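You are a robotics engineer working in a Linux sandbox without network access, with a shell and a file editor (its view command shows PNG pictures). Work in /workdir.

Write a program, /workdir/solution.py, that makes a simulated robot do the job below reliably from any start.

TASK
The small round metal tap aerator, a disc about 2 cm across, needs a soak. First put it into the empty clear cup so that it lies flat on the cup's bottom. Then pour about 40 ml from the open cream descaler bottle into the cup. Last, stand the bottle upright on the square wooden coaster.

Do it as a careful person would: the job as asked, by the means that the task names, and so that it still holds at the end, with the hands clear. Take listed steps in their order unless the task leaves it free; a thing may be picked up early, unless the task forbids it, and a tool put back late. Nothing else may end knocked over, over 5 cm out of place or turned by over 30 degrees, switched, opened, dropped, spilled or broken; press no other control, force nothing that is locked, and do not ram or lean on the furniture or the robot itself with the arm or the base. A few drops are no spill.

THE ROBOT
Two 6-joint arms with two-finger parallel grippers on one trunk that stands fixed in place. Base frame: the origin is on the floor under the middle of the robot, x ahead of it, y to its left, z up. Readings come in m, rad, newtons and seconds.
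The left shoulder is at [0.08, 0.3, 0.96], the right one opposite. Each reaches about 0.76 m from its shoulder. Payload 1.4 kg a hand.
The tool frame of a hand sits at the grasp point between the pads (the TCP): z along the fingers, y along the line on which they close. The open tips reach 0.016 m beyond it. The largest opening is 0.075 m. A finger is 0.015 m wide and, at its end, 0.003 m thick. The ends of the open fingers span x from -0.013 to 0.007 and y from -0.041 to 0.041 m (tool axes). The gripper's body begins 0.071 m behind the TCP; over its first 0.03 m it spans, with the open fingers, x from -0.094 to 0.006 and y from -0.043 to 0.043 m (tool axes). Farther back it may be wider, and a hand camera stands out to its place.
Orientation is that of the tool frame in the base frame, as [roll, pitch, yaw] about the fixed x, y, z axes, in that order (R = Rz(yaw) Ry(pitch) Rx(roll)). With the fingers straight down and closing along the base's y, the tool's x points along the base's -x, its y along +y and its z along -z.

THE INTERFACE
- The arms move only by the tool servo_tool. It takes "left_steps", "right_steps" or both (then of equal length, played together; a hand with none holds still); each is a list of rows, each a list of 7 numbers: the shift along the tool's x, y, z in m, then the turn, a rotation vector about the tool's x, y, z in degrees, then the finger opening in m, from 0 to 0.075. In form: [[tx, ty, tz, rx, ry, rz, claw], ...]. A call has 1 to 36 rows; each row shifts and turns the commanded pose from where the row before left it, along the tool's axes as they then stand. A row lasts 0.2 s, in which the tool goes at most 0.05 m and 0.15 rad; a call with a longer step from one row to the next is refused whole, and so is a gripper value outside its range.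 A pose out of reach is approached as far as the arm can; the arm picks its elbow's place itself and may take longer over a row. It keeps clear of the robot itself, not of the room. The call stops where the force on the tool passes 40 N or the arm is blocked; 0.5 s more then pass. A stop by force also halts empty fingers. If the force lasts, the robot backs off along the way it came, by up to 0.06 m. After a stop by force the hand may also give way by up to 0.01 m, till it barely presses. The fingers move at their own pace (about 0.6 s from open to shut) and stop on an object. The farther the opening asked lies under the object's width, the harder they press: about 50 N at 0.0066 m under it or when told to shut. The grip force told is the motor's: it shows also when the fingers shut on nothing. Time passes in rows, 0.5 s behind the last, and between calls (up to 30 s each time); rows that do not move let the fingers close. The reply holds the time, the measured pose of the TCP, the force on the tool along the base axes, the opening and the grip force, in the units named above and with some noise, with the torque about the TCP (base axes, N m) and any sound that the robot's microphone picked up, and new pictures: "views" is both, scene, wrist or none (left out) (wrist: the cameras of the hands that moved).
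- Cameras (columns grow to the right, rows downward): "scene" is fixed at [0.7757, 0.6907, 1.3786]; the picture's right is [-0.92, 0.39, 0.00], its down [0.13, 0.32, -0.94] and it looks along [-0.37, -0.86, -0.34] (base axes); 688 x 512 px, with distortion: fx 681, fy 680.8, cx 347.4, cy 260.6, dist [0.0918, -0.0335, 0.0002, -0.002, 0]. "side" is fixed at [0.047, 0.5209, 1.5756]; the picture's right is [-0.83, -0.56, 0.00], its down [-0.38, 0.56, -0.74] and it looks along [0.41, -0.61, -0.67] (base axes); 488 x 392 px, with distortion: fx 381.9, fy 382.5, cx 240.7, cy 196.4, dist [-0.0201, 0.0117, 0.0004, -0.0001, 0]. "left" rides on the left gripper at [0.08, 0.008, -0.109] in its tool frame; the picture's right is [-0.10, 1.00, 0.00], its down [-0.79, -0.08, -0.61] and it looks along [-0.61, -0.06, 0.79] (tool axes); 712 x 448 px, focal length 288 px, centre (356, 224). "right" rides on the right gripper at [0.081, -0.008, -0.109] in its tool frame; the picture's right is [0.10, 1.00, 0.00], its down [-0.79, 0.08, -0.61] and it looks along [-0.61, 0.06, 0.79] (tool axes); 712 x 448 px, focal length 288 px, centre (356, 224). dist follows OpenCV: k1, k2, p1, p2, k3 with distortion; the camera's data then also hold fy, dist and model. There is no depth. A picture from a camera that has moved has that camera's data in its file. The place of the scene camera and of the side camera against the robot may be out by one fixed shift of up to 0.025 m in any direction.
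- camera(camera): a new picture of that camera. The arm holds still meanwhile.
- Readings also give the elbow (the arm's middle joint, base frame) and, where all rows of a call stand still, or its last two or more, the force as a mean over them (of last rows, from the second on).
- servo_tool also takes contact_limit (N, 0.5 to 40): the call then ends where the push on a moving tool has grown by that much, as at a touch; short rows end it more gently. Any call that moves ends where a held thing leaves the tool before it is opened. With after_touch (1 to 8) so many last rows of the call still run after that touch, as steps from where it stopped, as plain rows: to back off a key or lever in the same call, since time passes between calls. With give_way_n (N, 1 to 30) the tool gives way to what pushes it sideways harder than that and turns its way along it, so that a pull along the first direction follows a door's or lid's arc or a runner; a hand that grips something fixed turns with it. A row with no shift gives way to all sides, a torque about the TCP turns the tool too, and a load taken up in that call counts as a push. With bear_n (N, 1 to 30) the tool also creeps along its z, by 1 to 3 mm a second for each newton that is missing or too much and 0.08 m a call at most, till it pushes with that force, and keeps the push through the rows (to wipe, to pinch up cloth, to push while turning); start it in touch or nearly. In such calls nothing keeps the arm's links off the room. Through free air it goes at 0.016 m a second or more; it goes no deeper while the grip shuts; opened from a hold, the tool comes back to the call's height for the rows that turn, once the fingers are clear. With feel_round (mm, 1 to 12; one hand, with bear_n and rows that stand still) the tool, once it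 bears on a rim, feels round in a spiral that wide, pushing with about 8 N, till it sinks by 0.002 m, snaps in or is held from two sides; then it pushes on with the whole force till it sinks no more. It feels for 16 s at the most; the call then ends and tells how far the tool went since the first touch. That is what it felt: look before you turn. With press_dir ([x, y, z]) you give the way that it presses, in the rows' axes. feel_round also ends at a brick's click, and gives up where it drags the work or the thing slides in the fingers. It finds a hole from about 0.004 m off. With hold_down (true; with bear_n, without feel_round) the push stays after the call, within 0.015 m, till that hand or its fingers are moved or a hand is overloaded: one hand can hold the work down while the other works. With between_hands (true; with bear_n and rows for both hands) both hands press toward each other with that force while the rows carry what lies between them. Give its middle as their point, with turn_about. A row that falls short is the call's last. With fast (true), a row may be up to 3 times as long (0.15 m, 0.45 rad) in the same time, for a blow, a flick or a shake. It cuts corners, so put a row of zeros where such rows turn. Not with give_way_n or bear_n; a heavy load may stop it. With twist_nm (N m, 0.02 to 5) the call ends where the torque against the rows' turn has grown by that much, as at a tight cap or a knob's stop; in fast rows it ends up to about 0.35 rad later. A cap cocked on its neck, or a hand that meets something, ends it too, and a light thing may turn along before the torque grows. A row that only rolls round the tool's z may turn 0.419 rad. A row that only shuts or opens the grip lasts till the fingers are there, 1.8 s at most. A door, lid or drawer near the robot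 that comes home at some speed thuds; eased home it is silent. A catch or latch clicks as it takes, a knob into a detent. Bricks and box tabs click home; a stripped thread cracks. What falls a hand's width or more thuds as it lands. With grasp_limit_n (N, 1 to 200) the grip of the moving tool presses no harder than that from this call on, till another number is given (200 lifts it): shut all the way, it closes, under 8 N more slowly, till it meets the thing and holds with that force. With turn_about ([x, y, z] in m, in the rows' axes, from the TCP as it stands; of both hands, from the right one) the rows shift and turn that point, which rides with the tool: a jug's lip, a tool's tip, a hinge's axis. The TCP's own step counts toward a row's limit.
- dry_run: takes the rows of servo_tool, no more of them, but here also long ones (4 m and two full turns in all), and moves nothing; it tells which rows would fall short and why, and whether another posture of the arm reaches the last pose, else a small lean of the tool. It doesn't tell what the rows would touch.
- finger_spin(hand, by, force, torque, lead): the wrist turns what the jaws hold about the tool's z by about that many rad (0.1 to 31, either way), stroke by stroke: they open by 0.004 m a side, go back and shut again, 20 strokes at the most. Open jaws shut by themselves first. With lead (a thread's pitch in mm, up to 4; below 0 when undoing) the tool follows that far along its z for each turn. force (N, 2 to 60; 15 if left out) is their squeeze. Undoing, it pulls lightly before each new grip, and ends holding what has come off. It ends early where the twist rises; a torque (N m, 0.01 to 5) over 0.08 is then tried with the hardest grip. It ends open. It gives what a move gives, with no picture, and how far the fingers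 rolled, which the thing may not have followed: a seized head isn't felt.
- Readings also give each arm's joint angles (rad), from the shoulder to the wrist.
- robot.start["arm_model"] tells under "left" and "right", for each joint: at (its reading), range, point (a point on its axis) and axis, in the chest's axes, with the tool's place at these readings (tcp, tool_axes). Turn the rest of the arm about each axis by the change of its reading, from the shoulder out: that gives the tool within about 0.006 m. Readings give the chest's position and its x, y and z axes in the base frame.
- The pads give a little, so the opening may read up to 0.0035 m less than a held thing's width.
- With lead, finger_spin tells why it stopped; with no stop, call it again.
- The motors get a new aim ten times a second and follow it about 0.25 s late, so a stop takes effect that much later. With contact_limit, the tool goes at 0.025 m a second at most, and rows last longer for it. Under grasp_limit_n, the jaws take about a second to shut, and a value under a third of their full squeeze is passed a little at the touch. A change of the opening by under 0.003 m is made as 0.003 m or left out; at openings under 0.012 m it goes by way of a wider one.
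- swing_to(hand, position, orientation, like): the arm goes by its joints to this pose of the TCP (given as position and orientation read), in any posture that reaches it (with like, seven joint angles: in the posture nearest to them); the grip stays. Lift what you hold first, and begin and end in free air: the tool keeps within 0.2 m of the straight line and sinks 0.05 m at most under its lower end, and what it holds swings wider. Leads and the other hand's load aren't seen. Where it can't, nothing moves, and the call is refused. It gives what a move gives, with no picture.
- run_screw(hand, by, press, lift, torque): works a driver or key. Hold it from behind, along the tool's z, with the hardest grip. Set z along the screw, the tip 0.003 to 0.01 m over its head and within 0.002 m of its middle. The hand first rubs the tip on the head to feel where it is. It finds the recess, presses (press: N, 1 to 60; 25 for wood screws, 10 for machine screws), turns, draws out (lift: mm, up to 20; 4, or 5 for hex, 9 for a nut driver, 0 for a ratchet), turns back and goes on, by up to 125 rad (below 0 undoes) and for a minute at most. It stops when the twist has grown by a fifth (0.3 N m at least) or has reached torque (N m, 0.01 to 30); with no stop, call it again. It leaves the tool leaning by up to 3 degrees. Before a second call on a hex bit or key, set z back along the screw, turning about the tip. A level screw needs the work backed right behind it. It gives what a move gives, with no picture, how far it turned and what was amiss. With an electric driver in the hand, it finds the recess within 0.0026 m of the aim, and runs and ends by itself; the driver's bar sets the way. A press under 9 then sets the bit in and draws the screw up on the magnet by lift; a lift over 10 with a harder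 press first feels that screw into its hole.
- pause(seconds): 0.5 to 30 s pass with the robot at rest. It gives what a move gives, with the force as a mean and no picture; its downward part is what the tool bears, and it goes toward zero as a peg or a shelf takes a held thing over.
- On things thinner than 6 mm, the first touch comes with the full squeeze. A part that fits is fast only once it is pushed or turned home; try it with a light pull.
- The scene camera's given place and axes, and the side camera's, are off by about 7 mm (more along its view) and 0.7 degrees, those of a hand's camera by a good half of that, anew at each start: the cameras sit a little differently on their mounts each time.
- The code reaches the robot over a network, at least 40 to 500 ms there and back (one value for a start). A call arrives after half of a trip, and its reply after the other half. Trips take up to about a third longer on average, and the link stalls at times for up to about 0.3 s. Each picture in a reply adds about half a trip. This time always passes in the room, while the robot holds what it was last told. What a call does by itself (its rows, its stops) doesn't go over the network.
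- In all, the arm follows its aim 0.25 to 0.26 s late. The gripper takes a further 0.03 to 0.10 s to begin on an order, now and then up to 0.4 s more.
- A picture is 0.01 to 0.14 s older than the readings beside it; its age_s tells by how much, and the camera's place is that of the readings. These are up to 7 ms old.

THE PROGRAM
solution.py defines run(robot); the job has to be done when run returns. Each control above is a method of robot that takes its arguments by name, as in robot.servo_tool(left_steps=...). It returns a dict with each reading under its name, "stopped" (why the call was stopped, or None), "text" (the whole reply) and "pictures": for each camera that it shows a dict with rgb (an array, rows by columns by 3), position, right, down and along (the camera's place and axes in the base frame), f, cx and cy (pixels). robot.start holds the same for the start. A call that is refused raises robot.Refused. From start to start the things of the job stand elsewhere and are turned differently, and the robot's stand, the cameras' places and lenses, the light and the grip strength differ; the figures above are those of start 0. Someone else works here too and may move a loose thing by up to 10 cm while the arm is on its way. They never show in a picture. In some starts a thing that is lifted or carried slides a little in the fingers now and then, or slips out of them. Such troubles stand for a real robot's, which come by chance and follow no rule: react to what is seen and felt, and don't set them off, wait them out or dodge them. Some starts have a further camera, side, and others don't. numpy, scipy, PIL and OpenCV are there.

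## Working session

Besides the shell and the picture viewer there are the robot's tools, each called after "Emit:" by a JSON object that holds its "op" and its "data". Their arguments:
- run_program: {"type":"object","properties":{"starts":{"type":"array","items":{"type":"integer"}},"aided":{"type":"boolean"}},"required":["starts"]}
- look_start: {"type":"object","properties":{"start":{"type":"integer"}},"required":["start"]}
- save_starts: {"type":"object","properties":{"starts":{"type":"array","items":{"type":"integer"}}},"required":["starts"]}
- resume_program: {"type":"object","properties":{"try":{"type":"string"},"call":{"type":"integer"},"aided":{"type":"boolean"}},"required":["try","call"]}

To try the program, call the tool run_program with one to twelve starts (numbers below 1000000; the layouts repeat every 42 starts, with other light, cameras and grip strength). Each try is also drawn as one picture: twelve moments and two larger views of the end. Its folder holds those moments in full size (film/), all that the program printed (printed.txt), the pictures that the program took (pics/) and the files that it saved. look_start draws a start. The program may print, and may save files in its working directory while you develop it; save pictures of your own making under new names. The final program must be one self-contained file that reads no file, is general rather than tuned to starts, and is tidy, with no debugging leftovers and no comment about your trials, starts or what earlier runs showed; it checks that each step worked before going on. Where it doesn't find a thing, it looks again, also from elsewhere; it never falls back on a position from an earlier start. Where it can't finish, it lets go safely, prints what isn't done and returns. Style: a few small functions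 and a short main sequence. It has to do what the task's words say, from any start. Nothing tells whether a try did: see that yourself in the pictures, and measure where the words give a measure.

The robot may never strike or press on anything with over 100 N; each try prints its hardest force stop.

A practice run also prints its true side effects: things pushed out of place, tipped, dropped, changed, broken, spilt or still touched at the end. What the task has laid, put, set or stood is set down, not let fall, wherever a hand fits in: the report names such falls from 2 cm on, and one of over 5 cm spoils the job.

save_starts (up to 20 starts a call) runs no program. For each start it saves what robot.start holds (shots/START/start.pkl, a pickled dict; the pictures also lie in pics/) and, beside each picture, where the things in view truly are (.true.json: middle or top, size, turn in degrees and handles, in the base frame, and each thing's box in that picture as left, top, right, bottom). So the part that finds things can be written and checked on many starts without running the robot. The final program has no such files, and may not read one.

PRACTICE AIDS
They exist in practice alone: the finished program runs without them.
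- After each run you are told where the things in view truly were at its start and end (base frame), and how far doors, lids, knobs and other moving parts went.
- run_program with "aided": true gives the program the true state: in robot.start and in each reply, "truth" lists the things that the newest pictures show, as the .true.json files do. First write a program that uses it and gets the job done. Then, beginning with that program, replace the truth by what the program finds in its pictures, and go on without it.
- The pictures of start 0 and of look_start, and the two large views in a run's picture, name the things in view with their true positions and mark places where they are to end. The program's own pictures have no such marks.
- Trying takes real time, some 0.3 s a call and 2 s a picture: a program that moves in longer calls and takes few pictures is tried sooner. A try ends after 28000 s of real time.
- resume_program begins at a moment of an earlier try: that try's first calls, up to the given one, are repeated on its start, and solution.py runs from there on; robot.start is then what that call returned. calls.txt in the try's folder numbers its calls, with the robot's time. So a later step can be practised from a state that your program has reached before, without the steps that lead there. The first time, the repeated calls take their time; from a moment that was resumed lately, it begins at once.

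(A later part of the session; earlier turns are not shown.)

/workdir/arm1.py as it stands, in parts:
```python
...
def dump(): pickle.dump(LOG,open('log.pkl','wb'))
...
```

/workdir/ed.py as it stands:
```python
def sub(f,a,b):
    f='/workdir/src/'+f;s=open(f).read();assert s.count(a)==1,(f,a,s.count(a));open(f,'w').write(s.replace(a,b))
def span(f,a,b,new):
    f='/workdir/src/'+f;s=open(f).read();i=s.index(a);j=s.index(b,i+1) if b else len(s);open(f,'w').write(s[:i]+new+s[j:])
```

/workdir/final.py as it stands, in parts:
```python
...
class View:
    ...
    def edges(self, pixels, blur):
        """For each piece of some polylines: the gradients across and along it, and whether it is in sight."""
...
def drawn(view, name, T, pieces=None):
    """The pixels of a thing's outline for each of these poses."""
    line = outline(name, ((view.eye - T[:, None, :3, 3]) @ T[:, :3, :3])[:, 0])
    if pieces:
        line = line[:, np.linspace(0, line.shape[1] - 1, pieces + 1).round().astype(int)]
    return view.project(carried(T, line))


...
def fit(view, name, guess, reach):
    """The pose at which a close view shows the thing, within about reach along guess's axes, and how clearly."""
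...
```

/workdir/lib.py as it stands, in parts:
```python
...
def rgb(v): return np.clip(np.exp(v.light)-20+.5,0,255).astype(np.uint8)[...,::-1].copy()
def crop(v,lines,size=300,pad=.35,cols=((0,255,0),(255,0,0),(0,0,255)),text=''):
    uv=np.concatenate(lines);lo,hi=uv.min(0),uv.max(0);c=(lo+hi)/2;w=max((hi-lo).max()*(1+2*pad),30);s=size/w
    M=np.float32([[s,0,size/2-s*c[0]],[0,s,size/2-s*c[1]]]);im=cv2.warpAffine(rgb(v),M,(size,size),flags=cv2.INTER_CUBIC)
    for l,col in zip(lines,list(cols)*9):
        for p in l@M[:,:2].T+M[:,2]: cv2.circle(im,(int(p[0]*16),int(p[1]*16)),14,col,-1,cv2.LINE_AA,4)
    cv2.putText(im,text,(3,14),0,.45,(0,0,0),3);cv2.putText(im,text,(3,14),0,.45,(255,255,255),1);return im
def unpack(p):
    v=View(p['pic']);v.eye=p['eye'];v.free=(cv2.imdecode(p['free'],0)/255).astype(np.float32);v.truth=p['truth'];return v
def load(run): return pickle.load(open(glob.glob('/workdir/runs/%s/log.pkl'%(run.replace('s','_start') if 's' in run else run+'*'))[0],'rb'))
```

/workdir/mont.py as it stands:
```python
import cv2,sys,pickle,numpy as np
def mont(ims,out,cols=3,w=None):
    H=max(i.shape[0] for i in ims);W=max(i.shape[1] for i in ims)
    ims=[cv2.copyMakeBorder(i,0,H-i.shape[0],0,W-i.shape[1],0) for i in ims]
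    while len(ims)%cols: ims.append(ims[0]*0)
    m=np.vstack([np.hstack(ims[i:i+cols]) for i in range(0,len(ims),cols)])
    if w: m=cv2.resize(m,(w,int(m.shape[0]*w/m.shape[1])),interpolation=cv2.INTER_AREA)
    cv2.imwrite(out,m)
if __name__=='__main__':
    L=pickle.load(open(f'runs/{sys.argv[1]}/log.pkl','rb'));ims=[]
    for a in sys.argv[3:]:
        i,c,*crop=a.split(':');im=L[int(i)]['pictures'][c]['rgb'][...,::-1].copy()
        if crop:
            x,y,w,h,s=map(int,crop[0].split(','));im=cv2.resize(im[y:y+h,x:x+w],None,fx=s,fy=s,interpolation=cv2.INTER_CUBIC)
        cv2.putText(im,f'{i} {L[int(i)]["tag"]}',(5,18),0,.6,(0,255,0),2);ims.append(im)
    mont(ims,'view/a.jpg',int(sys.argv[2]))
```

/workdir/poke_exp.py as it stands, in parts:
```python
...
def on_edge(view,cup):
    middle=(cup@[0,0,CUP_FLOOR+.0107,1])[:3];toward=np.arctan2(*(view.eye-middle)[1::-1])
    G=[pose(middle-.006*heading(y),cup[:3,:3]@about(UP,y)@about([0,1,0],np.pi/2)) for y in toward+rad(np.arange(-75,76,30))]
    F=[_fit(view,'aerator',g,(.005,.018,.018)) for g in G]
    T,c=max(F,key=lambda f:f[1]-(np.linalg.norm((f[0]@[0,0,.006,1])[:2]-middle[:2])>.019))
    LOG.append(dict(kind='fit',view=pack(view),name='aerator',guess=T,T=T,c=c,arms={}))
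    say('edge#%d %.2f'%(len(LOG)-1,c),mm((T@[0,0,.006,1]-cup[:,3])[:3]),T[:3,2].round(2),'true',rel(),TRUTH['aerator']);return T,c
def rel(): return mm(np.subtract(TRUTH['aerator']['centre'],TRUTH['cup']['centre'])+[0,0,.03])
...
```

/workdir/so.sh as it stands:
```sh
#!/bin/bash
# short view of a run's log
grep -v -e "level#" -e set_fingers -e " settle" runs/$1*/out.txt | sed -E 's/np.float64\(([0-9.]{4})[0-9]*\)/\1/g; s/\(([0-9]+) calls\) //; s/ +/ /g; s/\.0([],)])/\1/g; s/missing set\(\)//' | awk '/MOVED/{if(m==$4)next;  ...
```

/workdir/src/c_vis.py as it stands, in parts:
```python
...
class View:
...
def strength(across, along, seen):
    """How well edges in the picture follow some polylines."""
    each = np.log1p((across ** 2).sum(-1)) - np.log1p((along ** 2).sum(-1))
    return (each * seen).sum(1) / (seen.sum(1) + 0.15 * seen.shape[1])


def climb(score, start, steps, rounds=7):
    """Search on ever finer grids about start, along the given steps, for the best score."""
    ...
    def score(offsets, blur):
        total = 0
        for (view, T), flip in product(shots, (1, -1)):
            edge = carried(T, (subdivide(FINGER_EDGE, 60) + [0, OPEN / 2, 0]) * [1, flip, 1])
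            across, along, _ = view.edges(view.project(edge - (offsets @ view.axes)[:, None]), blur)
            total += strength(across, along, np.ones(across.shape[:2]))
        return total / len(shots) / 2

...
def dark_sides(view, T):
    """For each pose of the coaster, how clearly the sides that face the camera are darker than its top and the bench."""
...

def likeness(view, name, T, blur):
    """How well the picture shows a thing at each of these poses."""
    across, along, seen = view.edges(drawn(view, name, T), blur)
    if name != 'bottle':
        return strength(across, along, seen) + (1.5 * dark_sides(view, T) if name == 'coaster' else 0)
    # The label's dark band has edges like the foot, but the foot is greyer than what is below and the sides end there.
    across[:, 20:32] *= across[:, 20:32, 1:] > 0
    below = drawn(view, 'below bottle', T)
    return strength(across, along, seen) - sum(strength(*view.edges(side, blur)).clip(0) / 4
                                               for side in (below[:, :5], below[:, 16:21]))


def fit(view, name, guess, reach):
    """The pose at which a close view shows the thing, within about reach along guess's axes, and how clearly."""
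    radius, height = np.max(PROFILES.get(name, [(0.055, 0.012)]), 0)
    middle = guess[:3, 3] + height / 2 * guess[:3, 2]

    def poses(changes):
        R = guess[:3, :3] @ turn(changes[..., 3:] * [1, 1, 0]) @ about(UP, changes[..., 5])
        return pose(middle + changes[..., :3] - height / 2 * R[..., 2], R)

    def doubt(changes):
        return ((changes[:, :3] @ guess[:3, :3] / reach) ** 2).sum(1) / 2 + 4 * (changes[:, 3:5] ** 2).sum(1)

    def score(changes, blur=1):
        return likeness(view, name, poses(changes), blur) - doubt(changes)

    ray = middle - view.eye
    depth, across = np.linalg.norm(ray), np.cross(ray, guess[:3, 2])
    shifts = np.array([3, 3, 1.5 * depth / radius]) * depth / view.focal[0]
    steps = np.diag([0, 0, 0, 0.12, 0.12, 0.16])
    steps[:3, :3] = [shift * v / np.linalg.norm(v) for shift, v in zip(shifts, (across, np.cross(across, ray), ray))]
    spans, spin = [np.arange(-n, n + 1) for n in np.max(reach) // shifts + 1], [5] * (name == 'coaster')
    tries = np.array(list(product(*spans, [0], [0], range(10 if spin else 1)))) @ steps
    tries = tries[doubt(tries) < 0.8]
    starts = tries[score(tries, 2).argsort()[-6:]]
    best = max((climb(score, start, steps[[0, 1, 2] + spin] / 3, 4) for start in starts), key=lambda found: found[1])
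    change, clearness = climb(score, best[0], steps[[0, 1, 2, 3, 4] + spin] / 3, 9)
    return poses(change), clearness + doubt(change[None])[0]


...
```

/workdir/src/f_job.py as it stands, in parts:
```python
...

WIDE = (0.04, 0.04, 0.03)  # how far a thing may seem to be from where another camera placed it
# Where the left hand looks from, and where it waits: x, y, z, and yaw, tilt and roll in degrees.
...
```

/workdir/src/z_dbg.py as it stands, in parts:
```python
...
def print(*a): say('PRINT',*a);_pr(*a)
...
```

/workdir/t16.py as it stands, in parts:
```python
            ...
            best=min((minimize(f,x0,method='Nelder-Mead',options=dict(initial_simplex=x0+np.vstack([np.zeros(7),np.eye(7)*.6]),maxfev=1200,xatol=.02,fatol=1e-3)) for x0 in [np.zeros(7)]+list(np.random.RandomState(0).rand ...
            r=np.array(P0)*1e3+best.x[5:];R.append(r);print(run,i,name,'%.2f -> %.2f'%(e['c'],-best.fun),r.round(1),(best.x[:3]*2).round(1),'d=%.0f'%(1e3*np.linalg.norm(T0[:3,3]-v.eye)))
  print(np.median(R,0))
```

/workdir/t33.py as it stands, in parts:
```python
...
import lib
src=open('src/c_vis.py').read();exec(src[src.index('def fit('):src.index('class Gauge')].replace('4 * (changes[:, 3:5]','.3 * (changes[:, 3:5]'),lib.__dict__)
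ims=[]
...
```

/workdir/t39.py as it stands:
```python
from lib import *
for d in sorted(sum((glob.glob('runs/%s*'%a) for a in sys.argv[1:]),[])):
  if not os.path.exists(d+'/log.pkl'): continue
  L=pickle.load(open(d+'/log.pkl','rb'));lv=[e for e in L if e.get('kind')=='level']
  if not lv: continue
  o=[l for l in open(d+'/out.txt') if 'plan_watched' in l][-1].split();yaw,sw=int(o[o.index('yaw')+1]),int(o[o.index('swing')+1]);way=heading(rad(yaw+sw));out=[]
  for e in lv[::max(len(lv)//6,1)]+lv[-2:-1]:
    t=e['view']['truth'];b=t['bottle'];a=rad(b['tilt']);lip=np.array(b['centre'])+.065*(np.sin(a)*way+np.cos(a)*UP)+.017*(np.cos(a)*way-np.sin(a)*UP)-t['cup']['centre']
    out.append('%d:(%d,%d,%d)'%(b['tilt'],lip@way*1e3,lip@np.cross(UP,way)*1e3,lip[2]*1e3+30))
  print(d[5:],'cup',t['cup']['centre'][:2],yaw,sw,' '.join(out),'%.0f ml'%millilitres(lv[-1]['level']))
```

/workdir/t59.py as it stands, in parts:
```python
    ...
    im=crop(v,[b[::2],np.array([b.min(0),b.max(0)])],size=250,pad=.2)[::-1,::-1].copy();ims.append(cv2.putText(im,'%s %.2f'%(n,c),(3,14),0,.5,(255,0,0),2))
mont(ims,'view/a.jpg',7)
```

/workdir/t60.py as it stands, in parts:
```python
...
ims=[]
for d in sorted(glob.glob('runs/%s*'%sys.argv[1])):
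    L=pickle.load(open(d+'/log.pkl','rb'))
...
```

```bash
cd /workdir; python3 t39.py 048; ./so.sh 048_start4 150 | sed -n '18,62p'; grep "set_fingers" runs/048_start4/out.txt | grep " 0.000 " | tail -8 | cut -c1-80
```

```text
048_start1 cup [0.531, -0.147] 71 59 57:(-17,-9,103) 66:(-11,-6,97) 73:(-9,-6,96) 79:(-10,-8,94) 84:(-10,-8,93) 86:(-10,-8,95) 78:(-5,-9,111) 78:(-5,-9,111) 43 ml
048_start13 cup [0.488, -0.108] 46 -59 56:(-14,-1,100) 64:(-10,-3,92) 68:(-8,-3,90) 73:(-8,-3,86) 77:(-8,-2,86) 80:(-8,-2,85) 82:(-9,-2,85) 73:(-4,-3,94) 45 ml
048_start14 cup [0.516, 0.116] -22 50 59:(-8,1,112) 68:(-4,1,105) 72:(-4,1,101) 76:(-4,1,102) 79:(-4,1,101) 82:(-3,0,102) 83:(-4,0,101) 75:(0,0,106) 49 ml
048_start15 cup [0.711, 0.195] -17 -70 60:(-19,-3,115) 71:(-14,-3,107) 76:(-12,-3,108) 80:(-13,-2,106) 81:(-12,-2,107) 82:(-12,-1,110) 74:(-8,-4,110) 72:(-7,-4,114) 72:(-7,-4,114) 39 ml
048_start16 cup [0.683, 0.034] -31 -70 59:(-24,-5,103) 68:(-18,-6,91) 72:(-18,-5,98) 77:(-16,-5,95) 80:(-16,-5,90) 83:(-17,-3,88) 74:(-11,-5,101) 74:(-11,-5,101) 45 ml
048_start17 cup [0.546, 0.065] 52 59 60:(-10,-4,102) 70:(-5,-6,96) 76:(-3,-8,93) 80:(-2,-8,92) 82:(-4,-9,92) 81:(-2,-9,93) 74:(0,-7,91) 74:(0,-7,91) 41 ml
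048_start18 cup [0.601, 0.109] -63 -70 56:(-13,-4,102) 64:(-9,-3,99) 69:(-7,-5,100) 73:(-6,-4,98) 78:(-6,-4,97) 82:(-5,-4,99) 84:(-6,-3,100) 75:(-2,-1,112) 75:(-2,-1,112) 41 ml
048_start19 cup [0.701, 0.192] -2 70 61:(-11,0,110) 70:(-7,-3,104) 75:(-5,-2,103) 79:(-7,-3,97) 82:(-7,-3,98) 83:(-7,-5,101) 75:(0,-2,104) 75:(0,-2,104) 42 ml
048_start22 cup [0.599, 0.063] 56 59 57:(-16,0,104) 67:(-12,0,95) 71:(-9,0,94) 76:(-9,0,89) 80:(-10,0,87) 81:(-9,0,88) 83:(-9,0,88) 74:(-4,0,90) 40 ml
048_start3 cup [0.529, 0.131] 56 59 62:(-7,-6,110) 70:(-3,-6,106) 75:(-4,-6,100) 79:(-3,-7,97) 81:(-4,-7,99) 83:(-3,-8,101) 74:(2,-7,96) 74:(2,-7,96) 45 ml
048_start5 cup [0.495, 0.091] 79 59 61:(-11,-4,98) 69:(-7,-5,87) 72:(-6,-5,91) 75:(-5,-4,92) 78:(-5,-6,91) 80:(-5,-6,91) 81:(-5,-6,93) 73:(-1,-5,109) 73:(-1,-5,109) 42 ml
 49 90.8 travel left to [0.525 0.196 0.983] -67/48 err [-1. 1.2 7.6]
 51 90.8 fit#7 cup 1.70 moved [ 2.4 -3.4 -9.9] lean [ 0.1 -0.4] vs truth [ 1.2 3.7 -3.9] tilt 0
 51 90.8 fit#8 aerator 2.45 moved [ 6.6 -0.2 0.3] lean [0.6 0.7] vs truth [ 0.8 4.5 -3.7] tilt 0
 51 90.8 fit#9 aerator 0.37 moved [-7.1 -1.7 0. ] lean [56.2 11.1] vs truth [-18.8 1.8 6.8] tilt 0
 51 90.8 fit#10 aerator 1.17 moved [ 7.1 6.3 -2.3] lean [40.6 40.2] vs truth [-3.2 7. 4.5] tilt 0
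 51 90.8 fit#11 aerator 1.10 moved [ 7.1 5.6 -1.1] lean [17.9 54.4] vs truth [-0.7 4.5 5.6] tilt 0
 51 90.8 fit#12 aerator 1.11 moved [ 6.6 3.9 -1.8] lean [-12.1 55.8] vs truth [1.9 2.7 5. ] tilt 0
 51 90.8 fit#13 aerator 1.14 moved [ 6.9 4.2 -2.1] lean [-36.7 43.9] vs truth [5. 4.3 4.6] tilt 0
 51 90.8 fit#14 aerator 0.32 moved [ 3. -1. -0.3] lean [-55. 15.9] vs truth [2.9 1.7 6.5] tilt 0
 51 90.8 aerator_in 2.45 upright 1.00 true tilt 0
 52 95.2 travel left to [0.3 0.33 1.14] -20/43 err [ 2.4 -0.5 3.8]
 53 97.3 prepare risk 0.62 side -1 take [ 0.733 -0.041 0.975] 21/74 put None
 53 97.3 plan_watched_pour 0.01 yaw -39 swing 50 watch 0.11 [ 0.521 -0.003 0.996] 62/48
 53 97.3 plan_watched_pour 0.01 yaw 23 swing -50 watch 0.14 [0.53 0.232 0.996] -67/48
 53 97.3 plan_watched_pour 0.01 yaw 23 swing -50 watch 0.13 [0.53 0.232 0.996] -67/48
 53 97.3 plan_watched_pour 0.04 yaw 30 swing -50 watch 0.11 [0.53 0.232 0.996] -67/48
 53 97.3 plan_watched_pour 0.02 yaw 90 swing 50 watch 0.11 [0.53 0.232 0.996] -67/48
 55 106.6 travel right to [ 0.621 -0.084 1.01 ] 21/48 err [-5.2 -1.5 7. ]
 58 106.6 glance#15 {'bottle': (-6, 7), 'cup': (-19, 12), 'coaster': (-10, 12)} 
 59 106.6 fit#16 bottle 1.99 moved [ 10.1 -28.1 1.3] lean [ 0.9 -1.4] vs truth [ 9.1 -26.1 7.3] tilt 0
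 63 117.7 fit#17 bottle 1.38 moved [-0.5 0.3 6.9] lean [ 0.4 -3.9] vs truth [ 8.6 -25.8 14.2] tilt 0
 64 120.8 MOVED bottle [0.736, -0.042, 0.965] [0.755, -0.047, 0.965] 0
 67 127.8 PRINT Taking a fresh look, since the fingers missed the bottle
 70 134.4 travel left to [0.3 0.33 1.14] -20/43 err [0.3 0. 5.9]
 72 143.2 travel right to [ 0.3 -0.33 1.14] 20/43 err [-0.4 -0.4 1.9]
 78 150.4 camera_offset (array([-0.2, -0.1, -0.9]), 2.48)
 83 155.9 camera_offset (array([0.3, 0.1, 0.1]), 2.96)
 85 155.9 survey#18 {'pad': (10, -9), 'pad end': (0.49, 0.343), 'cap': (-15, 0), 'cup': (1, 12), 'coaster': (-10, 7), 'sprayer': (-10, 10), 'bottle': 
 85 155.9 front_edge 0.4
 85 155.9 plan_relay ('bottle', array([ 0.696, -0.03 , 0.9 ]), 0.68, -1)
 87 181.2 travel right to [ 0.624 -0.091 1.01 ] 20/48 err [-5.5 -0.8 8.3]
 90 181.2 glance#19 {'cup': (-19, 12), 'bottle': (-2, 12), 'coaster': (-10, 12)} 
 91 181.2 fit#20 bottle 2.72 moved [ 4. -22.6 2.2] lean [ 0. -0.4] vs truth [ 2. -5.6 8.2] tilt 0
 95 193.1 fit#21 bottle 1.57 moved [-0.8 -5. 2.5] lean [0. 0.8] vs truth [ 1.2 -10.6 10.7] tilt 0
 97 199.5 PRINT Taking a fresh look, since the fingers missed the bottle
100 206.2 travel left to [0.3 0.33 1.14] -20/43 err [1. 0.7 4.6]
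102 215.2 travel right to [ 0.3 -0.33 1.14] 20/43 err [1.4 0.7 3.3]
108 222.4 camera_offset (array([ 0.2, 0.4, -0.1]), np.float64(2.6))
113 228.0 camera_offset (array([ 0.2, -0.1, 0.3]), 2.72)
115 228.0 survey#22 {'pad': (10, -9), 'pad end': (0.49, 0.343), 'cap': (-15, 0), 'cup': (1, 7), 'coaster': (-5, 7), 'sprayer': (-5, 10), 'bottle': (-2
115 228.0 front_edge 0.4
115 228.0 plan_relay ('bottle', array([ 0.696, -0.06 , 0.9 ]), 0.62, -1)
117 253.6 travel right to [ 0.632 -0.111 1.01 ] 18/48 err [-3.7 -1. 8.9]
120 253.6 glance#23 {'cup': (-19, 12), 'bottle': (-7, 12), 'coaster': (-25, 17)} 
121 253.6 fit#24 bottle 2.48 moved [-1.7 5.1 4.5] lean [ 1.5 -3.2] vs truth [-0.6 -5.5 10.5] tilt 0
 67 127.8 set_fingers (1 calls) right 0.000 -> 0.0000
 97 199.5 set_fingers (1 calls) right 0.000 -> 0.0000
127 272.3 set_fingers (1 calls) right 0.000 -> 0.0000
157 343.4 set_fingers (1 calls) right 0.000 -> 0.0000
187 414.5 set_fingers (1 calls) right 0.000 -> 0.0000
218 486.9 set_fingers (1 calls) right 0.000 -> 0.0000
248 560.4 set_fingers (1 calls) right 0.000 -> 0.0000
278 630.6 set_fingers (1 calls) right 0.000 -> 0.0000
```

```bash
cd /workdir; grep -n "settle\|bottle [0-9]\.\|MOVED\|TEXT\|plan_relay" runs/048_start4/out.txt | sed -n '8,60p' | cut -c1-150; cat > t61.py <<'EOF'
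from lib import *
L=load(sys.argv[1]);ims=[]
for i in map(int,sys.argv[2:]):
    e=L[i];v=unpack(e['view']);im=rgb(v)
    for T,col in((e['guess'],(255,0,0)),(e['T'],(0,255,0))):
        for p in drawn(v,e['name'],T[None])[0]: cv2.circle(im,(int(p[0]),int(p[1])),2,col,-1)
    im[v.free<.5]//=2
    ims.append(cv2.putText(im[::-1,::-1].copy(),'#%d %.2f'%(i,e['c']),(3,20),0,.7,(255,0,0),2))
mont(ims,'view/a.jpg',2)
EOF
python3 t61.py 048s4 16 17 20 21
```

```text
50: 62 117.7 settle (2 calls) right err [-1.2  0.9  1.8] bias [ 1.7  0.  -3.5]
51: 63 117.7 fit#17 bottle 1.38 moved [-0.5  0.3  6.9] lean [ 0.4 -3.9] vs truth [  8.6 -25.8  14.2] tilt 0
52: 64 120.8 MOVED bottle [0.736, -0.042, 0.965] [0.755, -0.047, 0.965] 0
53: 66 124.1 settle (3 calls) right err [1.3 1.4 2.6] bias [ -0.    0.3 -14.4]
54: 67 127.8 MOVED bottle [0.756, -0.047, 0.965] [0.777, -0.052, 0.965] 0
66: 85 155.9 plan_relay (0 calls) ('bottle', array([ 0.696, -0.03 ,  0.9  ]), np.float64(0.686423459327452), -1)
70: 91 181.2 fit#20 bottle 2.72 moved [  4.  -22.6   2.2] lean [ 0.  -0.4] vs truth [ 2.  -5.6  8.2] tilt 0
71: 94 193.1 settle (2 calls) right err [ 0.6  0.3 -1.4] bias [ 2.2  0.1 -3.4]
72: 95 193.1 fit#21 bottle 1.57 moved [-0.8 -5.   2.5] lean [0.  0.8] vs truth [  1.2 -10.6  10.7] tilt 0
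73: 96 196.2 settle (1 calls) right err [0.1 1.6 4.4] bias [ 2.2  0.1 -3.4]
85:115 228.0 plan_relay (0 calls) ('bottle', array([ 0.696, -0.06 ,  0.9  ]), np.float64(0.6266482009803404), -1)
89:121 253.6 fit#24 bottle 2.48 moved [-1.7  5.1  4.5] lean [ 1.5 -3.2] vs truth [-0.6 -5.5 10.5] tilt 0
90:124 265.4 settle (2 calls) right err [ 0.7 -0.7  1.9] bias [ 0.4  1.4 -3.1]
91:125 265.4 fit#25 bottle 1.75 moved [0.9 3.  5.8] lean [-4.3 -3.4] vs truth [ 0.4 -2.4 16.4] tilt 0
92:126 268.9 settle (1 calls) right err [-0.3 -0.1  4.3] bias [ 0.4  1.4 -3.1]
104:145 300.5 plan_relay (0 calls) ('bottle', array([ 0.696, -0.03 ,  0.9  ]), np.float64(0.6118187625834961), -1)
108:151 324.6 fit#28 bottle 2.42 moved [ 2.1 -2.9  4.8] lean [ 1.1 -0.7] vs truth [ 2.5 -5.4 10.8] tilt 0
109:154 336.9 settle (2 calls) right err [-0.   0.6 -1.1] bias [ 2.2 -1.8 -3.3]
110:155 336.9 fit#29 bottle 1.59 moved [-4.9 -2.2 -0.2] lean [-0.3 -0.1] vs truth [-2.4 -7.6 10.6] tilt 0
111:156 340.0 settle (1 calls) right err [-1.  -0.4  5.1] bias [ 2.2 -1.8 -3.3]
123:175 371.6 plan_relay (0 calls) ('bottle', array([ 0.696, -0.06 ,  0.9  ]), np.float64(0.5581967870472516), -1)
127:181 395.4 fit#32 bottle 2.41 moved [1.2 2.8 4.4] lean [ 1.2 -3.2] vs truth [-1.2 -4.8 10.4] tilt 0
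128:184 408.1 settle (2 calls) right err [-0.2 -0.2 -0.1] bias [ 1.7 -0.3 -3.2]
129:185 408.1 fit#33 bottle 1.61 moved [-6.6 -4.   2.7] lean [-0.1  0. ] vs truth [-7.8 -8.7 13.1] tilt 0
130:186 411.0 settle (1 calls) right err [-1.3  0.7  4.3] bias [ 1.7 -0.3 -3.2]
142:205 443.2 plan_relay (0 calls) ('bottle', array([ 0.696, -0.06 ,  0.9  ]), np.float64(0.44533316557088937), -1)
146:211 468.1 fit#36 bottle 2.53 moved [-21.4  -8.1   3.7] lean [0. 0.] vs truth [-29.2 -16.9   9.7] tilt 0
147:215 481.1 settle (3 calls) right err [0.3 0.3 2.8] bias [ 1.6 -1.9 -8.3]
148:216 481.1 fit#37 bottle 1.60 moved [4.9 8.7 1.3] lean [-1.1  0. ] vs truth [-24.2  -8.2  11. ] tilt 0
149:217 483.4 settle (1 calls) right err [-0.5  0.6 -1.3] bias [ 1.6 -1.9 -8.3]
161:236 513.8 plan_relay (0 calls) ('bottle', array([ 0.696, -0.03 ,  0.9  ]), np.float64(0.7511069364821658), -1)
165:242 540.8 fit#40 bottle 2.67 moved [ -5.8 -18.2   3. ] lean [ 0.8 -1.2] vs truth [-2.8 -6.2  9. ] tilt 0
166:245 553.6 settle (2 calls) right err [-0.6  1.2 -1.5] bias [ 2.6 -0.5 -3.4]
167:246 553.6 fit#41 bottle 1.60 moved [-1.9 -3.2 -1.2] lean [0.1 0. ] vs truth [-4.7 -9.4  7.8] tilt 0
168:247 556.7 settle (1 calls) right err [-0.3  1.1  3. ] bias [ 2.6 -0.5 -3.4]
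180:266 587.8 plan_relay (0 calls) ('bottle', array([ 0.696, -0.06 ,  0.9  ]), np.float64(0.5129626749879423), -1)
184:272 611.8 fit#44 bottle 2.41 moved [7.6 3.4 5.2] lean [-0.3 -0.1] vs truth [ 2.8 -6.  11.2] tilt 0
185:275 623.9 settle (2 calls) right err [ 0.1 -0.3  0.2] bias [ 1.8 -1.1 -2.4]
186:276 623.9 fit#45 bottle 1.79 moved [-8.   5.4 11.2] lean [ 2.8 -2.3] vs truth [-5.2 -0.6 22.4] tilt 0
187:277 627.1 settle (1 calls) right err [0.  0.1 5.6] bias [ 1.8 -1.1 -2.4]
```

View /workdir/view/a.jpg

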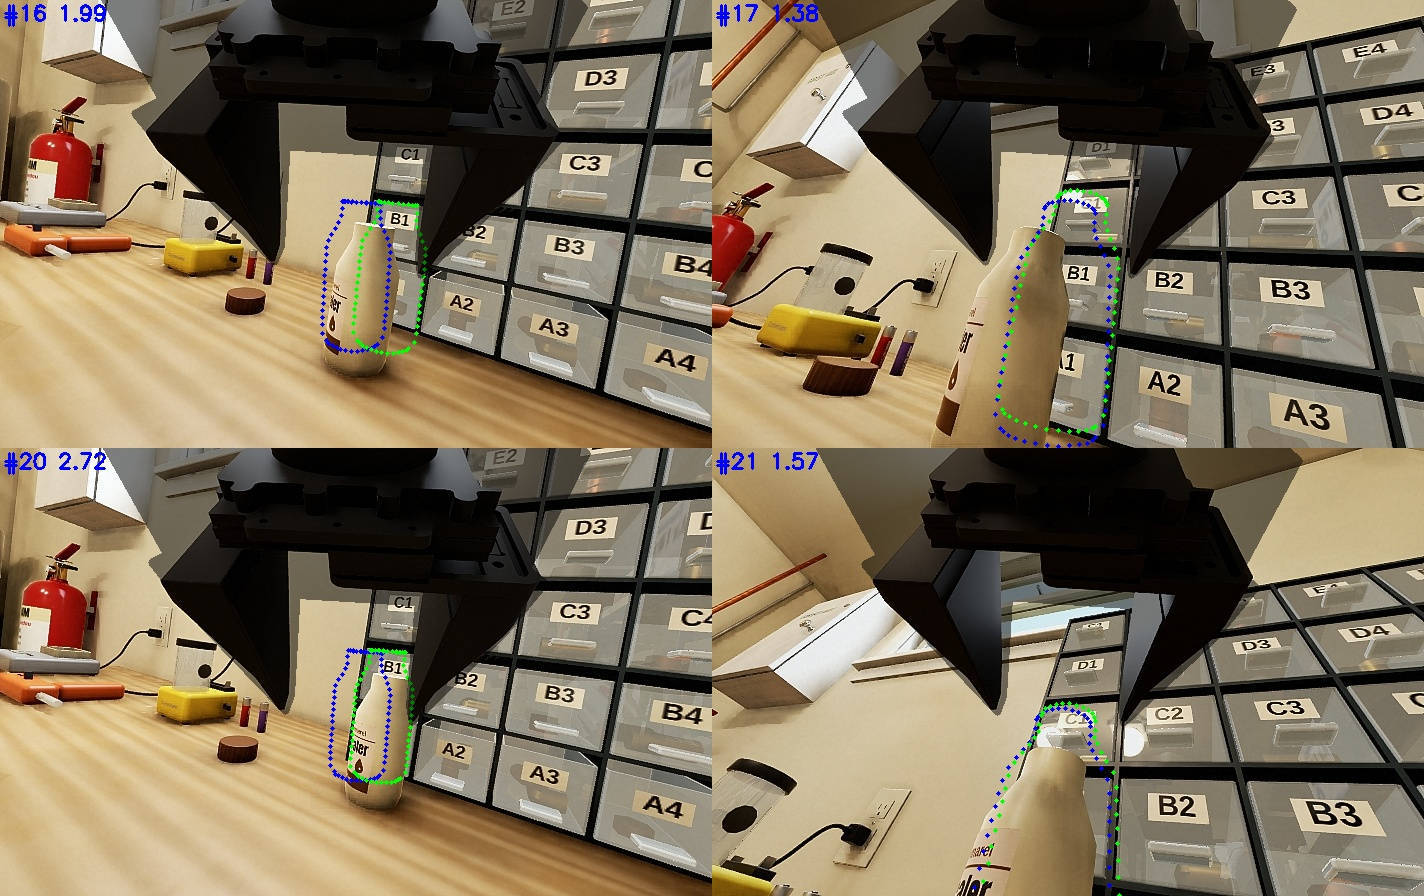

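```bash
cd /workdir; cat > t62.py <<'EOF'
from lib import *
import lib
from multiprocessing import Pool
if not os.path.exists('/tmp/bot.pkl'):
    D=[]
    for d in sorted(glob.glob('runs/04[458]*')):
        for i,e in enumerate(pickle.load(open(d+'/log.pkl','rb'))):
            if e.get('name')=='bottle' and e['kind']=='fit': D.append((d[6:].replace('_start','s')+'#%d'%i,e))
    pickle.dump(D,open('/tmp/bot.pkl','wb'))
D=pickle.load(open('/tmp/bot.pkl','rb'));base=lib.likeness
def clutter(view,T,blur):
    px=drawn(view,'bottle',T);a,b=px[:,1:7],px[:,51:45:-1]
    o=0
    for part in(.25,.5,.75):
        across,along,seen=view.edges(a+part*(b-a),blur);o=o+(np.log1p((across**2+along**2).sum(-1))*seen).sum(1)/(seen.sum(1)+1)
    return o/3
W=float(sys.argv[1])
def one(k):
    n,e=D[k];v=unpack(e['view']);lib.likeness=lambda view,name,T,blur: base(view,name,T,blur)-W*clutter(view,T,blur)
    T,c=fit(v,'bottle',e['guess'],e['reach']);return k,T,c,clutter(v,T[None],1)[0],clutter(v,e['T'][None],1)[0]
ims=[];K=[k for k,(n,e) in enumerate(D) if np.max(e['reach'])>.03];print(len(D),len(K));C=[]
for k,T,c,cl,cl0 in Pool(2).map(one,K):
    n,e=D[k];v=unpack(e['view']);d=np.linalg.norm((T-e['T'])[:3,3]);C.append((c,cl))
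    if d>.005 or c<1.3:
        print(n,'%.2f -> %.2f'%(e['c'],c),'clutter %.2f -> %.2f'%(cl0,cl),((T-e['T'])[:3,3]*1e3).round())
        ims.append(cv2.putText(crop(v,[drawn(v,'bottle',T[None])[0],drawn(v,'bottle',e['T'][None])[0][::2]],size=280,pad=.15)[::-1,::-1].copy(),'%s %.2f'%(n,c),(3,14),0,.5,(255,0,0),2))
print(np.percentile(C,[0,10,50,90,100],axis=0).T.round(2));mont(ims,'view/a.jpg',6)
EOF
time python3 t62.py 0.6
```

```text
234 70
45s19#62 2.39 -> 1.70 clutter 0.68 -> 0.56 [-6. -1. -1.]
45s20#26 1.96 -> 1.89 clutter 0.98 -> 0.60 [-15.  10. -11.]
45s20#80 2.61 -> 1.61 clutter 0.36 -> 0.29 [17. -6.  3.]
45s21#2 2.03 -> 2.57 clutter 0.85 -> 0.28 [  6.  -6. -12.]
45s21#6 2.19 -> 1.92 clutter 0.59 -> 0.60 [ 7. -3.  1.]
48s3#67 1.33 -> 1.23 clutter 0.16 -> 0.16 [0. 0. 0.]
48s4#16 1.99 -> 2.01 clutter 2.59 -> 0.67 [-14.  23. -23.]
48s4#20 2.72 -> 1.19 clutter 2.56 -> 2.55 [-0. -0.  0.]
48s4#24 2.48 -> 2.12 clutter 3.03 -> 0.66 [ -2.   3. -27.]
48s4#28 2.42 -> 1.97 clutter 2.57 -> 0.64 [ -4.   3. -25.]
48s4#32 2.41 -> 2.07 clutter 3.32 -> 0.73 [ -5.   2. -27.]
48s4#40 2.67 -> 2.26 clutter 2.90 -> 0.74 [ -4.   3. -27.]
48s4#44 2.41 -> 1.38 clutter 3.33 -> 1.34 [-27.  -4.  -1.]
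[[1.19 1.6  2.19 2.76 3.37]
 [0.09 0.26 0.46 0.76 2.55]]
real	0m21.322s
user	0m35.596s
sys	0m2.964s
```

View /workdir/view/a.jpg

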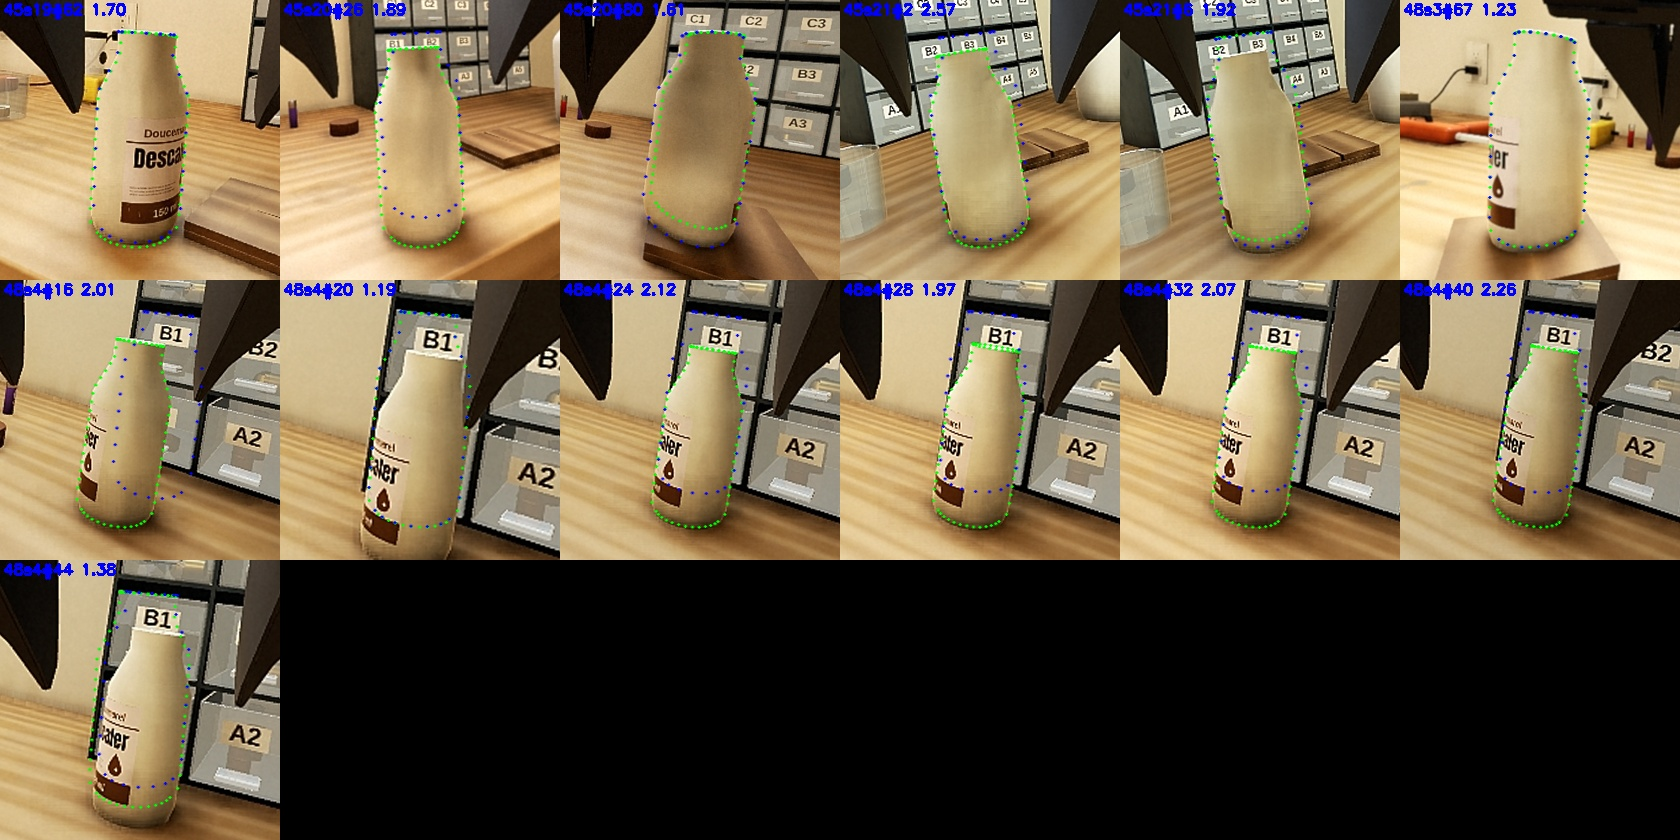

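```bash
cd /workdir; python3 - <<'EOF'
from ed import *
span('c_vis.py','def likeness(','def fit(','''def clutter(view, pixels, blur):
    """How far from plain the picture is within the neck and shoulder of these outlines of the bottle."""
    one, other = pixels[:, 1:7], pixels[:, 51:45:-1]
    across, along, seen = view.edges(np.vstack([one + part * (other - one) for part in (0.25, 0.5, 0.75)]), blur)
    return ((np.log1p((across ** 2 + along ** 2).sum(-1)) * seen).sum(1) / (seen.sum(1) + 1)).reshape(3, -1).mean(0)


def likeness(view, name, T, blur):
    """How well the picture shows a thing at each of these poses."""
    pixels = drawn(view, name, T)
    across, along, seen = view.edges(pixels, blur)
    if name != 'bottle':
        return strength(across, along, seen) + (1.5 * dark_sides(view, T) if name == 'coaster' else 0)
    # The label's dark band has edges like the foot, but the foot is greyer than what is below and the sides end there.
    across[:, 20:32] *= across[:, 20:32, 1:] > 0
    below = drawn(view, 'below bottle', T)
    longer = sum(strength(*view.edges(side, blur)).clip(0) for side in (below[:, :5], below[:, 16:21]))
    return strength(across, along, seen) - longer / 4 - (clutter(view, pixels, blur) - 0.7 * blur).clip(0)


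''')
span('c_vis.py','    tries = np.array(list(product(*spans','    best = max((climb','''    tries = np.stack(np.meshgrid(*spans, 0, 0, range(10 if spin else 1), indexing='ij'), -1) @ steps
    scores, near = np.full(tries.shape[:-1], -np.inf), doubt(tries) < 0.8
    scores[near] = score(tries[near], 2)
    peaks = near & (scores == ndimage.maximum_filter(scores, (3, 3, 1, 1, 1, 3)))
    starts = tries[peaks][scores[peaks].argsort()[-12:]]
''')
sub('c_vis.py','''        return ((changes[:, :3] @ guess[:3, :3] / reach) ** 2).sum(1) / 2 + 4 * (changes[:, 3:5] ** 2).sum(1)''','''        return ((changes[..., :3] @ guess[:3, :3] / reach) ** 2).sum(-1) / 2 + 4 * (changes[..., 3:5] ** 2).sum(-1)''')
sub('c_vis.py','clearness + doubt(change[None])[0]','clearness + doubt(change)')
sub('f_job.py','WIDE = (0.04, 0.04, 0.03)','WIDE = (0.04, 0.04, 0.035)')
EOF
cat > t63.py <<'EOF'
from lib import *
from multiprocessing import Pool
D=[]
for d in sorted(sum((glob.glob('runs/%s*'%a) for a in sys.argv[2:]),[])):
    for i,e in enumerate(pickle.load(open(d+'/log.pkl','rb'))):
        if e.get('name') in sys.argv[1].split(',') and e['kind']=='fit' and np.ndim(e['reach']) and e['reach'][0]>.03 and e['reach'][2]>.02: D.append((d[6:].replace('_start','s')+'#%d'%i,e))
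def one(k):
    n,e=D[k];v=unpack(e['view']);t0=time.time();T,c=fit(v,e['name'],e['guess'],(.04,.04,.035));return k,T,c,time.time()-t0
ims=[];C=[]
for k,T,c,t in Pool(2).map(one,range(len(D))):
    n,e=D[k];v=unpack(e['view']);d=np.linalg.norm((T-e['T'])[:3,3]);C.append((c,t));m=e['name']
    if d>.006 or c<1.1:
        print(n,m,'%.2f -> %.2f'%(e['c'],c),((T-e['T'])[:3,3]*1e3).round())
        ims.append(cv2.putText(crop(v,[drawn(v,m,T[None])[0],drawn(v,m,e['T'][None])[0][::2]],size=240,pad=.15)[::-1,::-1].copy(),'%s %.2f'%(n,c),(3,14),0,.5,(255,0,0),2))
print(len(D),np.percentile(C,[0,10,50,90,100],axis=0).T.round(2));mont(ims,'view/a.jpg',7)
EOF
time python3 t63.py bottle,cup,aerator,coaster 045 048
```

```text
45s19#64 coaster 1.72 -> 2.42 [ -4.  34. -22.]
45s20#2 cup 1.47 -> 1.63 [ 7. -3. -1.]
45s20#26 bottle 1.96 -> 2.27 [-15.  10. -11.]
45s20#76 coaster 2.33 -> 4.23 [ 12.  -8. -12.]
45s21#2 bottle 2.03 -> 1.60 [ 22. -12.   2.]
45s21#6 bottle 2.19 -> 2.28 [ 6. -3.  1.]
45s21#79 coaster 2.85 -> 3.58 [ 5.  1. -3.]
45s6#57 coaster 1.93 -> 2.99 [ 8. -3. -8.]
45s8#34 bottle 1.94 -> 2.18 [6. 3. 1.]
45s8#45 cup 0.57 -> 0.57 [-0. -0.  0.]
48s15#150 coaster 2.34 -> 3.09 [-17.  19.  19.]
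48s3#67 bottle 1.33 -> 1.35 [-7. -4. -1.]
48s4#16 bottle 1.99 -> 2.41 [-14.  23. -23.]
48s4#20 bottle 2.72 -> 2.58 [ -8.   1. -27.]
48s4#24 bottle 2.48 -> 2.52 [ -2.   3. -27.]
48s4#28 bottle 2.42 -> 2.57 [ -6.   2. -26.]
48s4#32 bottle 2.41 -> 2.47 [ -5.   2. -27.]
48s4#36 bottle 2.53 -> 2.41 [ 29.  13. -27.]
48s4#40 bottle 2.67 -> 2.67 [ -3.   3. -27.]
48s4#44 bottle 2.41 -> 2.49 [ -6.   3. -27.]
273 [[0.57 1.58 2.34 3.33 4.41]
 [0.16 0.18 0.32 0.69 2.73]]
real	1m11.930s
user	2m4.826s
sys	0m13.453s
```

View /workdir/view/a.jpg

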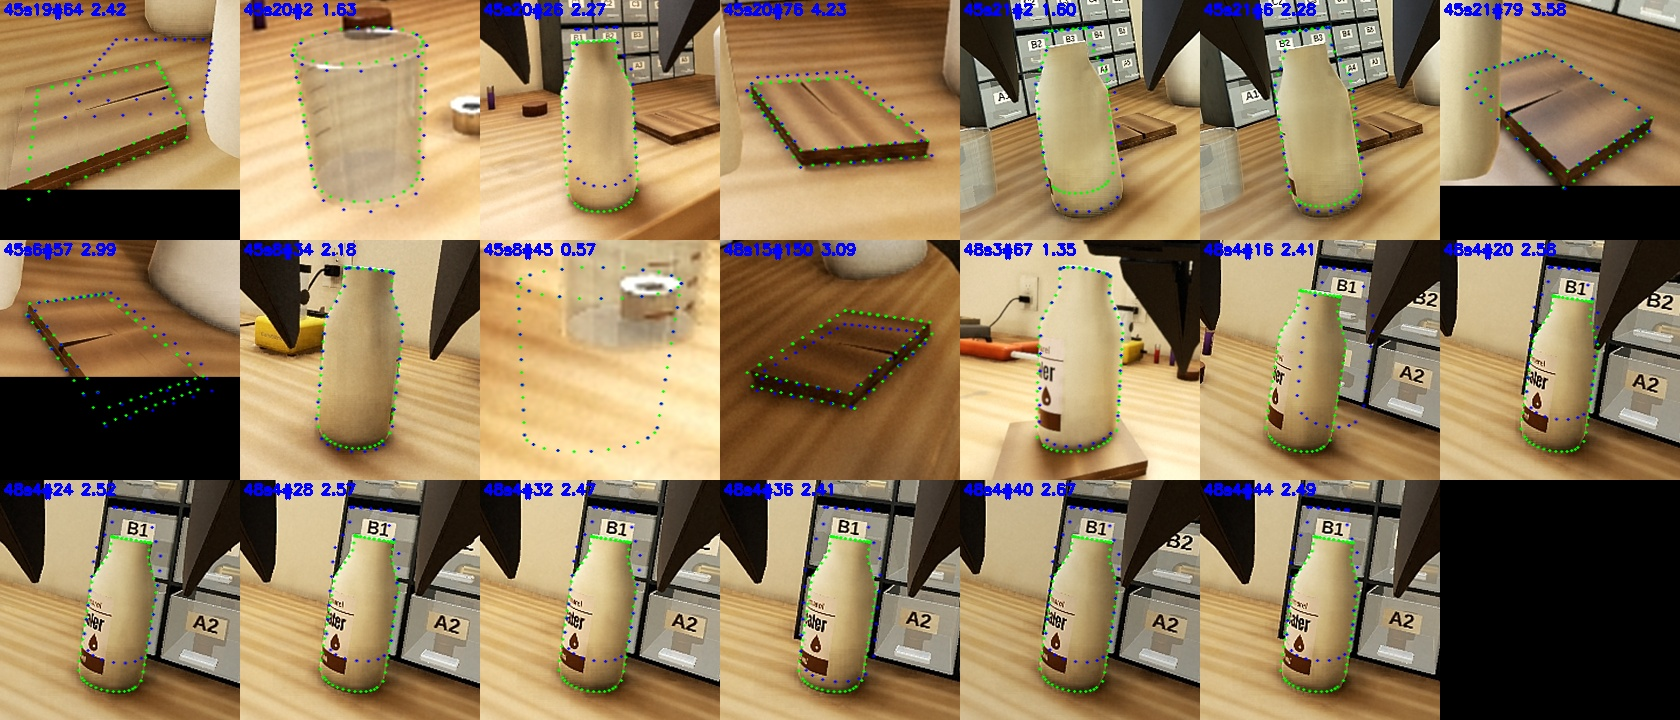

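```bash
cd /workdir; python3 - <<'EOF'
from ed import *
sub('c_vis.py','1.5 * depth / radius]','1.5 * depth / max(radius, height / 2)]')
span('c_vis.py','    best = max((climb','    return poses(change)','''    steps = steps[[0, 1, 2, 3, 4] + spin] / 3
    best = max((climb(score, start, steps, 4) for start in starts), key=lambda found: found[1])
    change, clearness = climb(score, best[0], steps, 9)
''')
sub('c_vis.py','argsort()[-12:]','argsort()[-6 if spin else -14:]')
EOF
time python3 t63.py bottle,cup,aerator,coaster 045 048
```

```text
45s12#40 cup 2.03 -> 2.09 [ 6. -7. -1.]
45s19#64 coaster 1.72 -> 2.43 [ -4.  35. -22.]
45s19#73 coaster 2.45 -> 2.74 [-7.  4.  5.]
45s2#60 coaster 2.63 -> 4.12 [ 8. -2. -7.]
45s20#2 cup 1.47 -> 1.63 [ 7. -3. -1.]
45s20#15 cup 1.39 -> 1.47 [-7.  2.  3.]
45s20#17 cup 1.70 -> 2.59 [ 8. -3. 57.]
45s20#26 bottle 1.96 -> 2.29 [-15.  11. -11.]
45s20#76 coaster 2.33 -> 4.23 [ 12.  -8. -12.]
45s20#85 coaster 1.79 -> 3.20 [ 9.  0. -5.]
45s21#2 bottle 2.03 -> 2.74 [  6.  -6. -12.]
45s21#6 bottle 2.19 -> 2.67 [  9.  -8. -12.]
45s28#16 cup 1.66 -> 1.95 [-4.  2. 36.]
45s28#24 cup 1.46 -> 1.48 [-10.   4.   3.]
45s28#69 bottle 2.39 -> 2.56 [-1. -0. -6.]
45s6#2 cup 2.45 -> 2.55 [-8. -2.  2.]
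45s6#57 coaster 1.93 -> 3.15 [ 9. -3. -9.]
45s8#34 bottle 1.94 -> 2.18 [6. 3. 1.]
45s8#45 cup 0.57 -> 0.57 [-2. -1.  1.]
48s15#83 cup 2.49 -> 2.54 [ 5. -5. -3.]
48s15#150 coaster 2.34 -> 3.08 [-14.  15.  17.]
48s16#40 bottle 2.38 -> 2.46 [-4.  6. -0.]
48s17#11 cup 1.57 -> 1.66 [-4.  5.  4.]
48s3#12 cup 1.23 -> 1.41 [-5.  8.  7.]
48s3#60 coaster 3.22 -> 3.52 [-10.   9.   9.]
48s4#16 bottle 1.99 -> 2.42 [-14.  23. -23.]
48s4#20 bottle 2.72 -> 2.57 [ -8.   2. -27.]
48s4#24 bottle 2.48 -> 2.51 [ -2.   3. -27.]
48s4#28 bottle 2.42 -> 2.57 [ -5.   2. -26.]
48s4#32 bottle 2.41 -> 2.48 [ -5.   2. -27.]
48s4#36 bottle 2.53 -> 2.42 [ 29.  13. -27.]
48s4#40 bottle 2.67 -> 2.67 [ -3.   3. -27.]
48s4#44 bottle 2.41 -> 2.47 [ -3.   3. -28.]
48s5#11 cup 1.33 -> 1.32 [-3.  2.  6.]
273 [[0.57 1.61 2.37 3.35 4.41]
 [0.21 0.24 0.42 1.22 2.89]]
real	1m38.142s
user	2m51.726s
sys	0m16.091s
```

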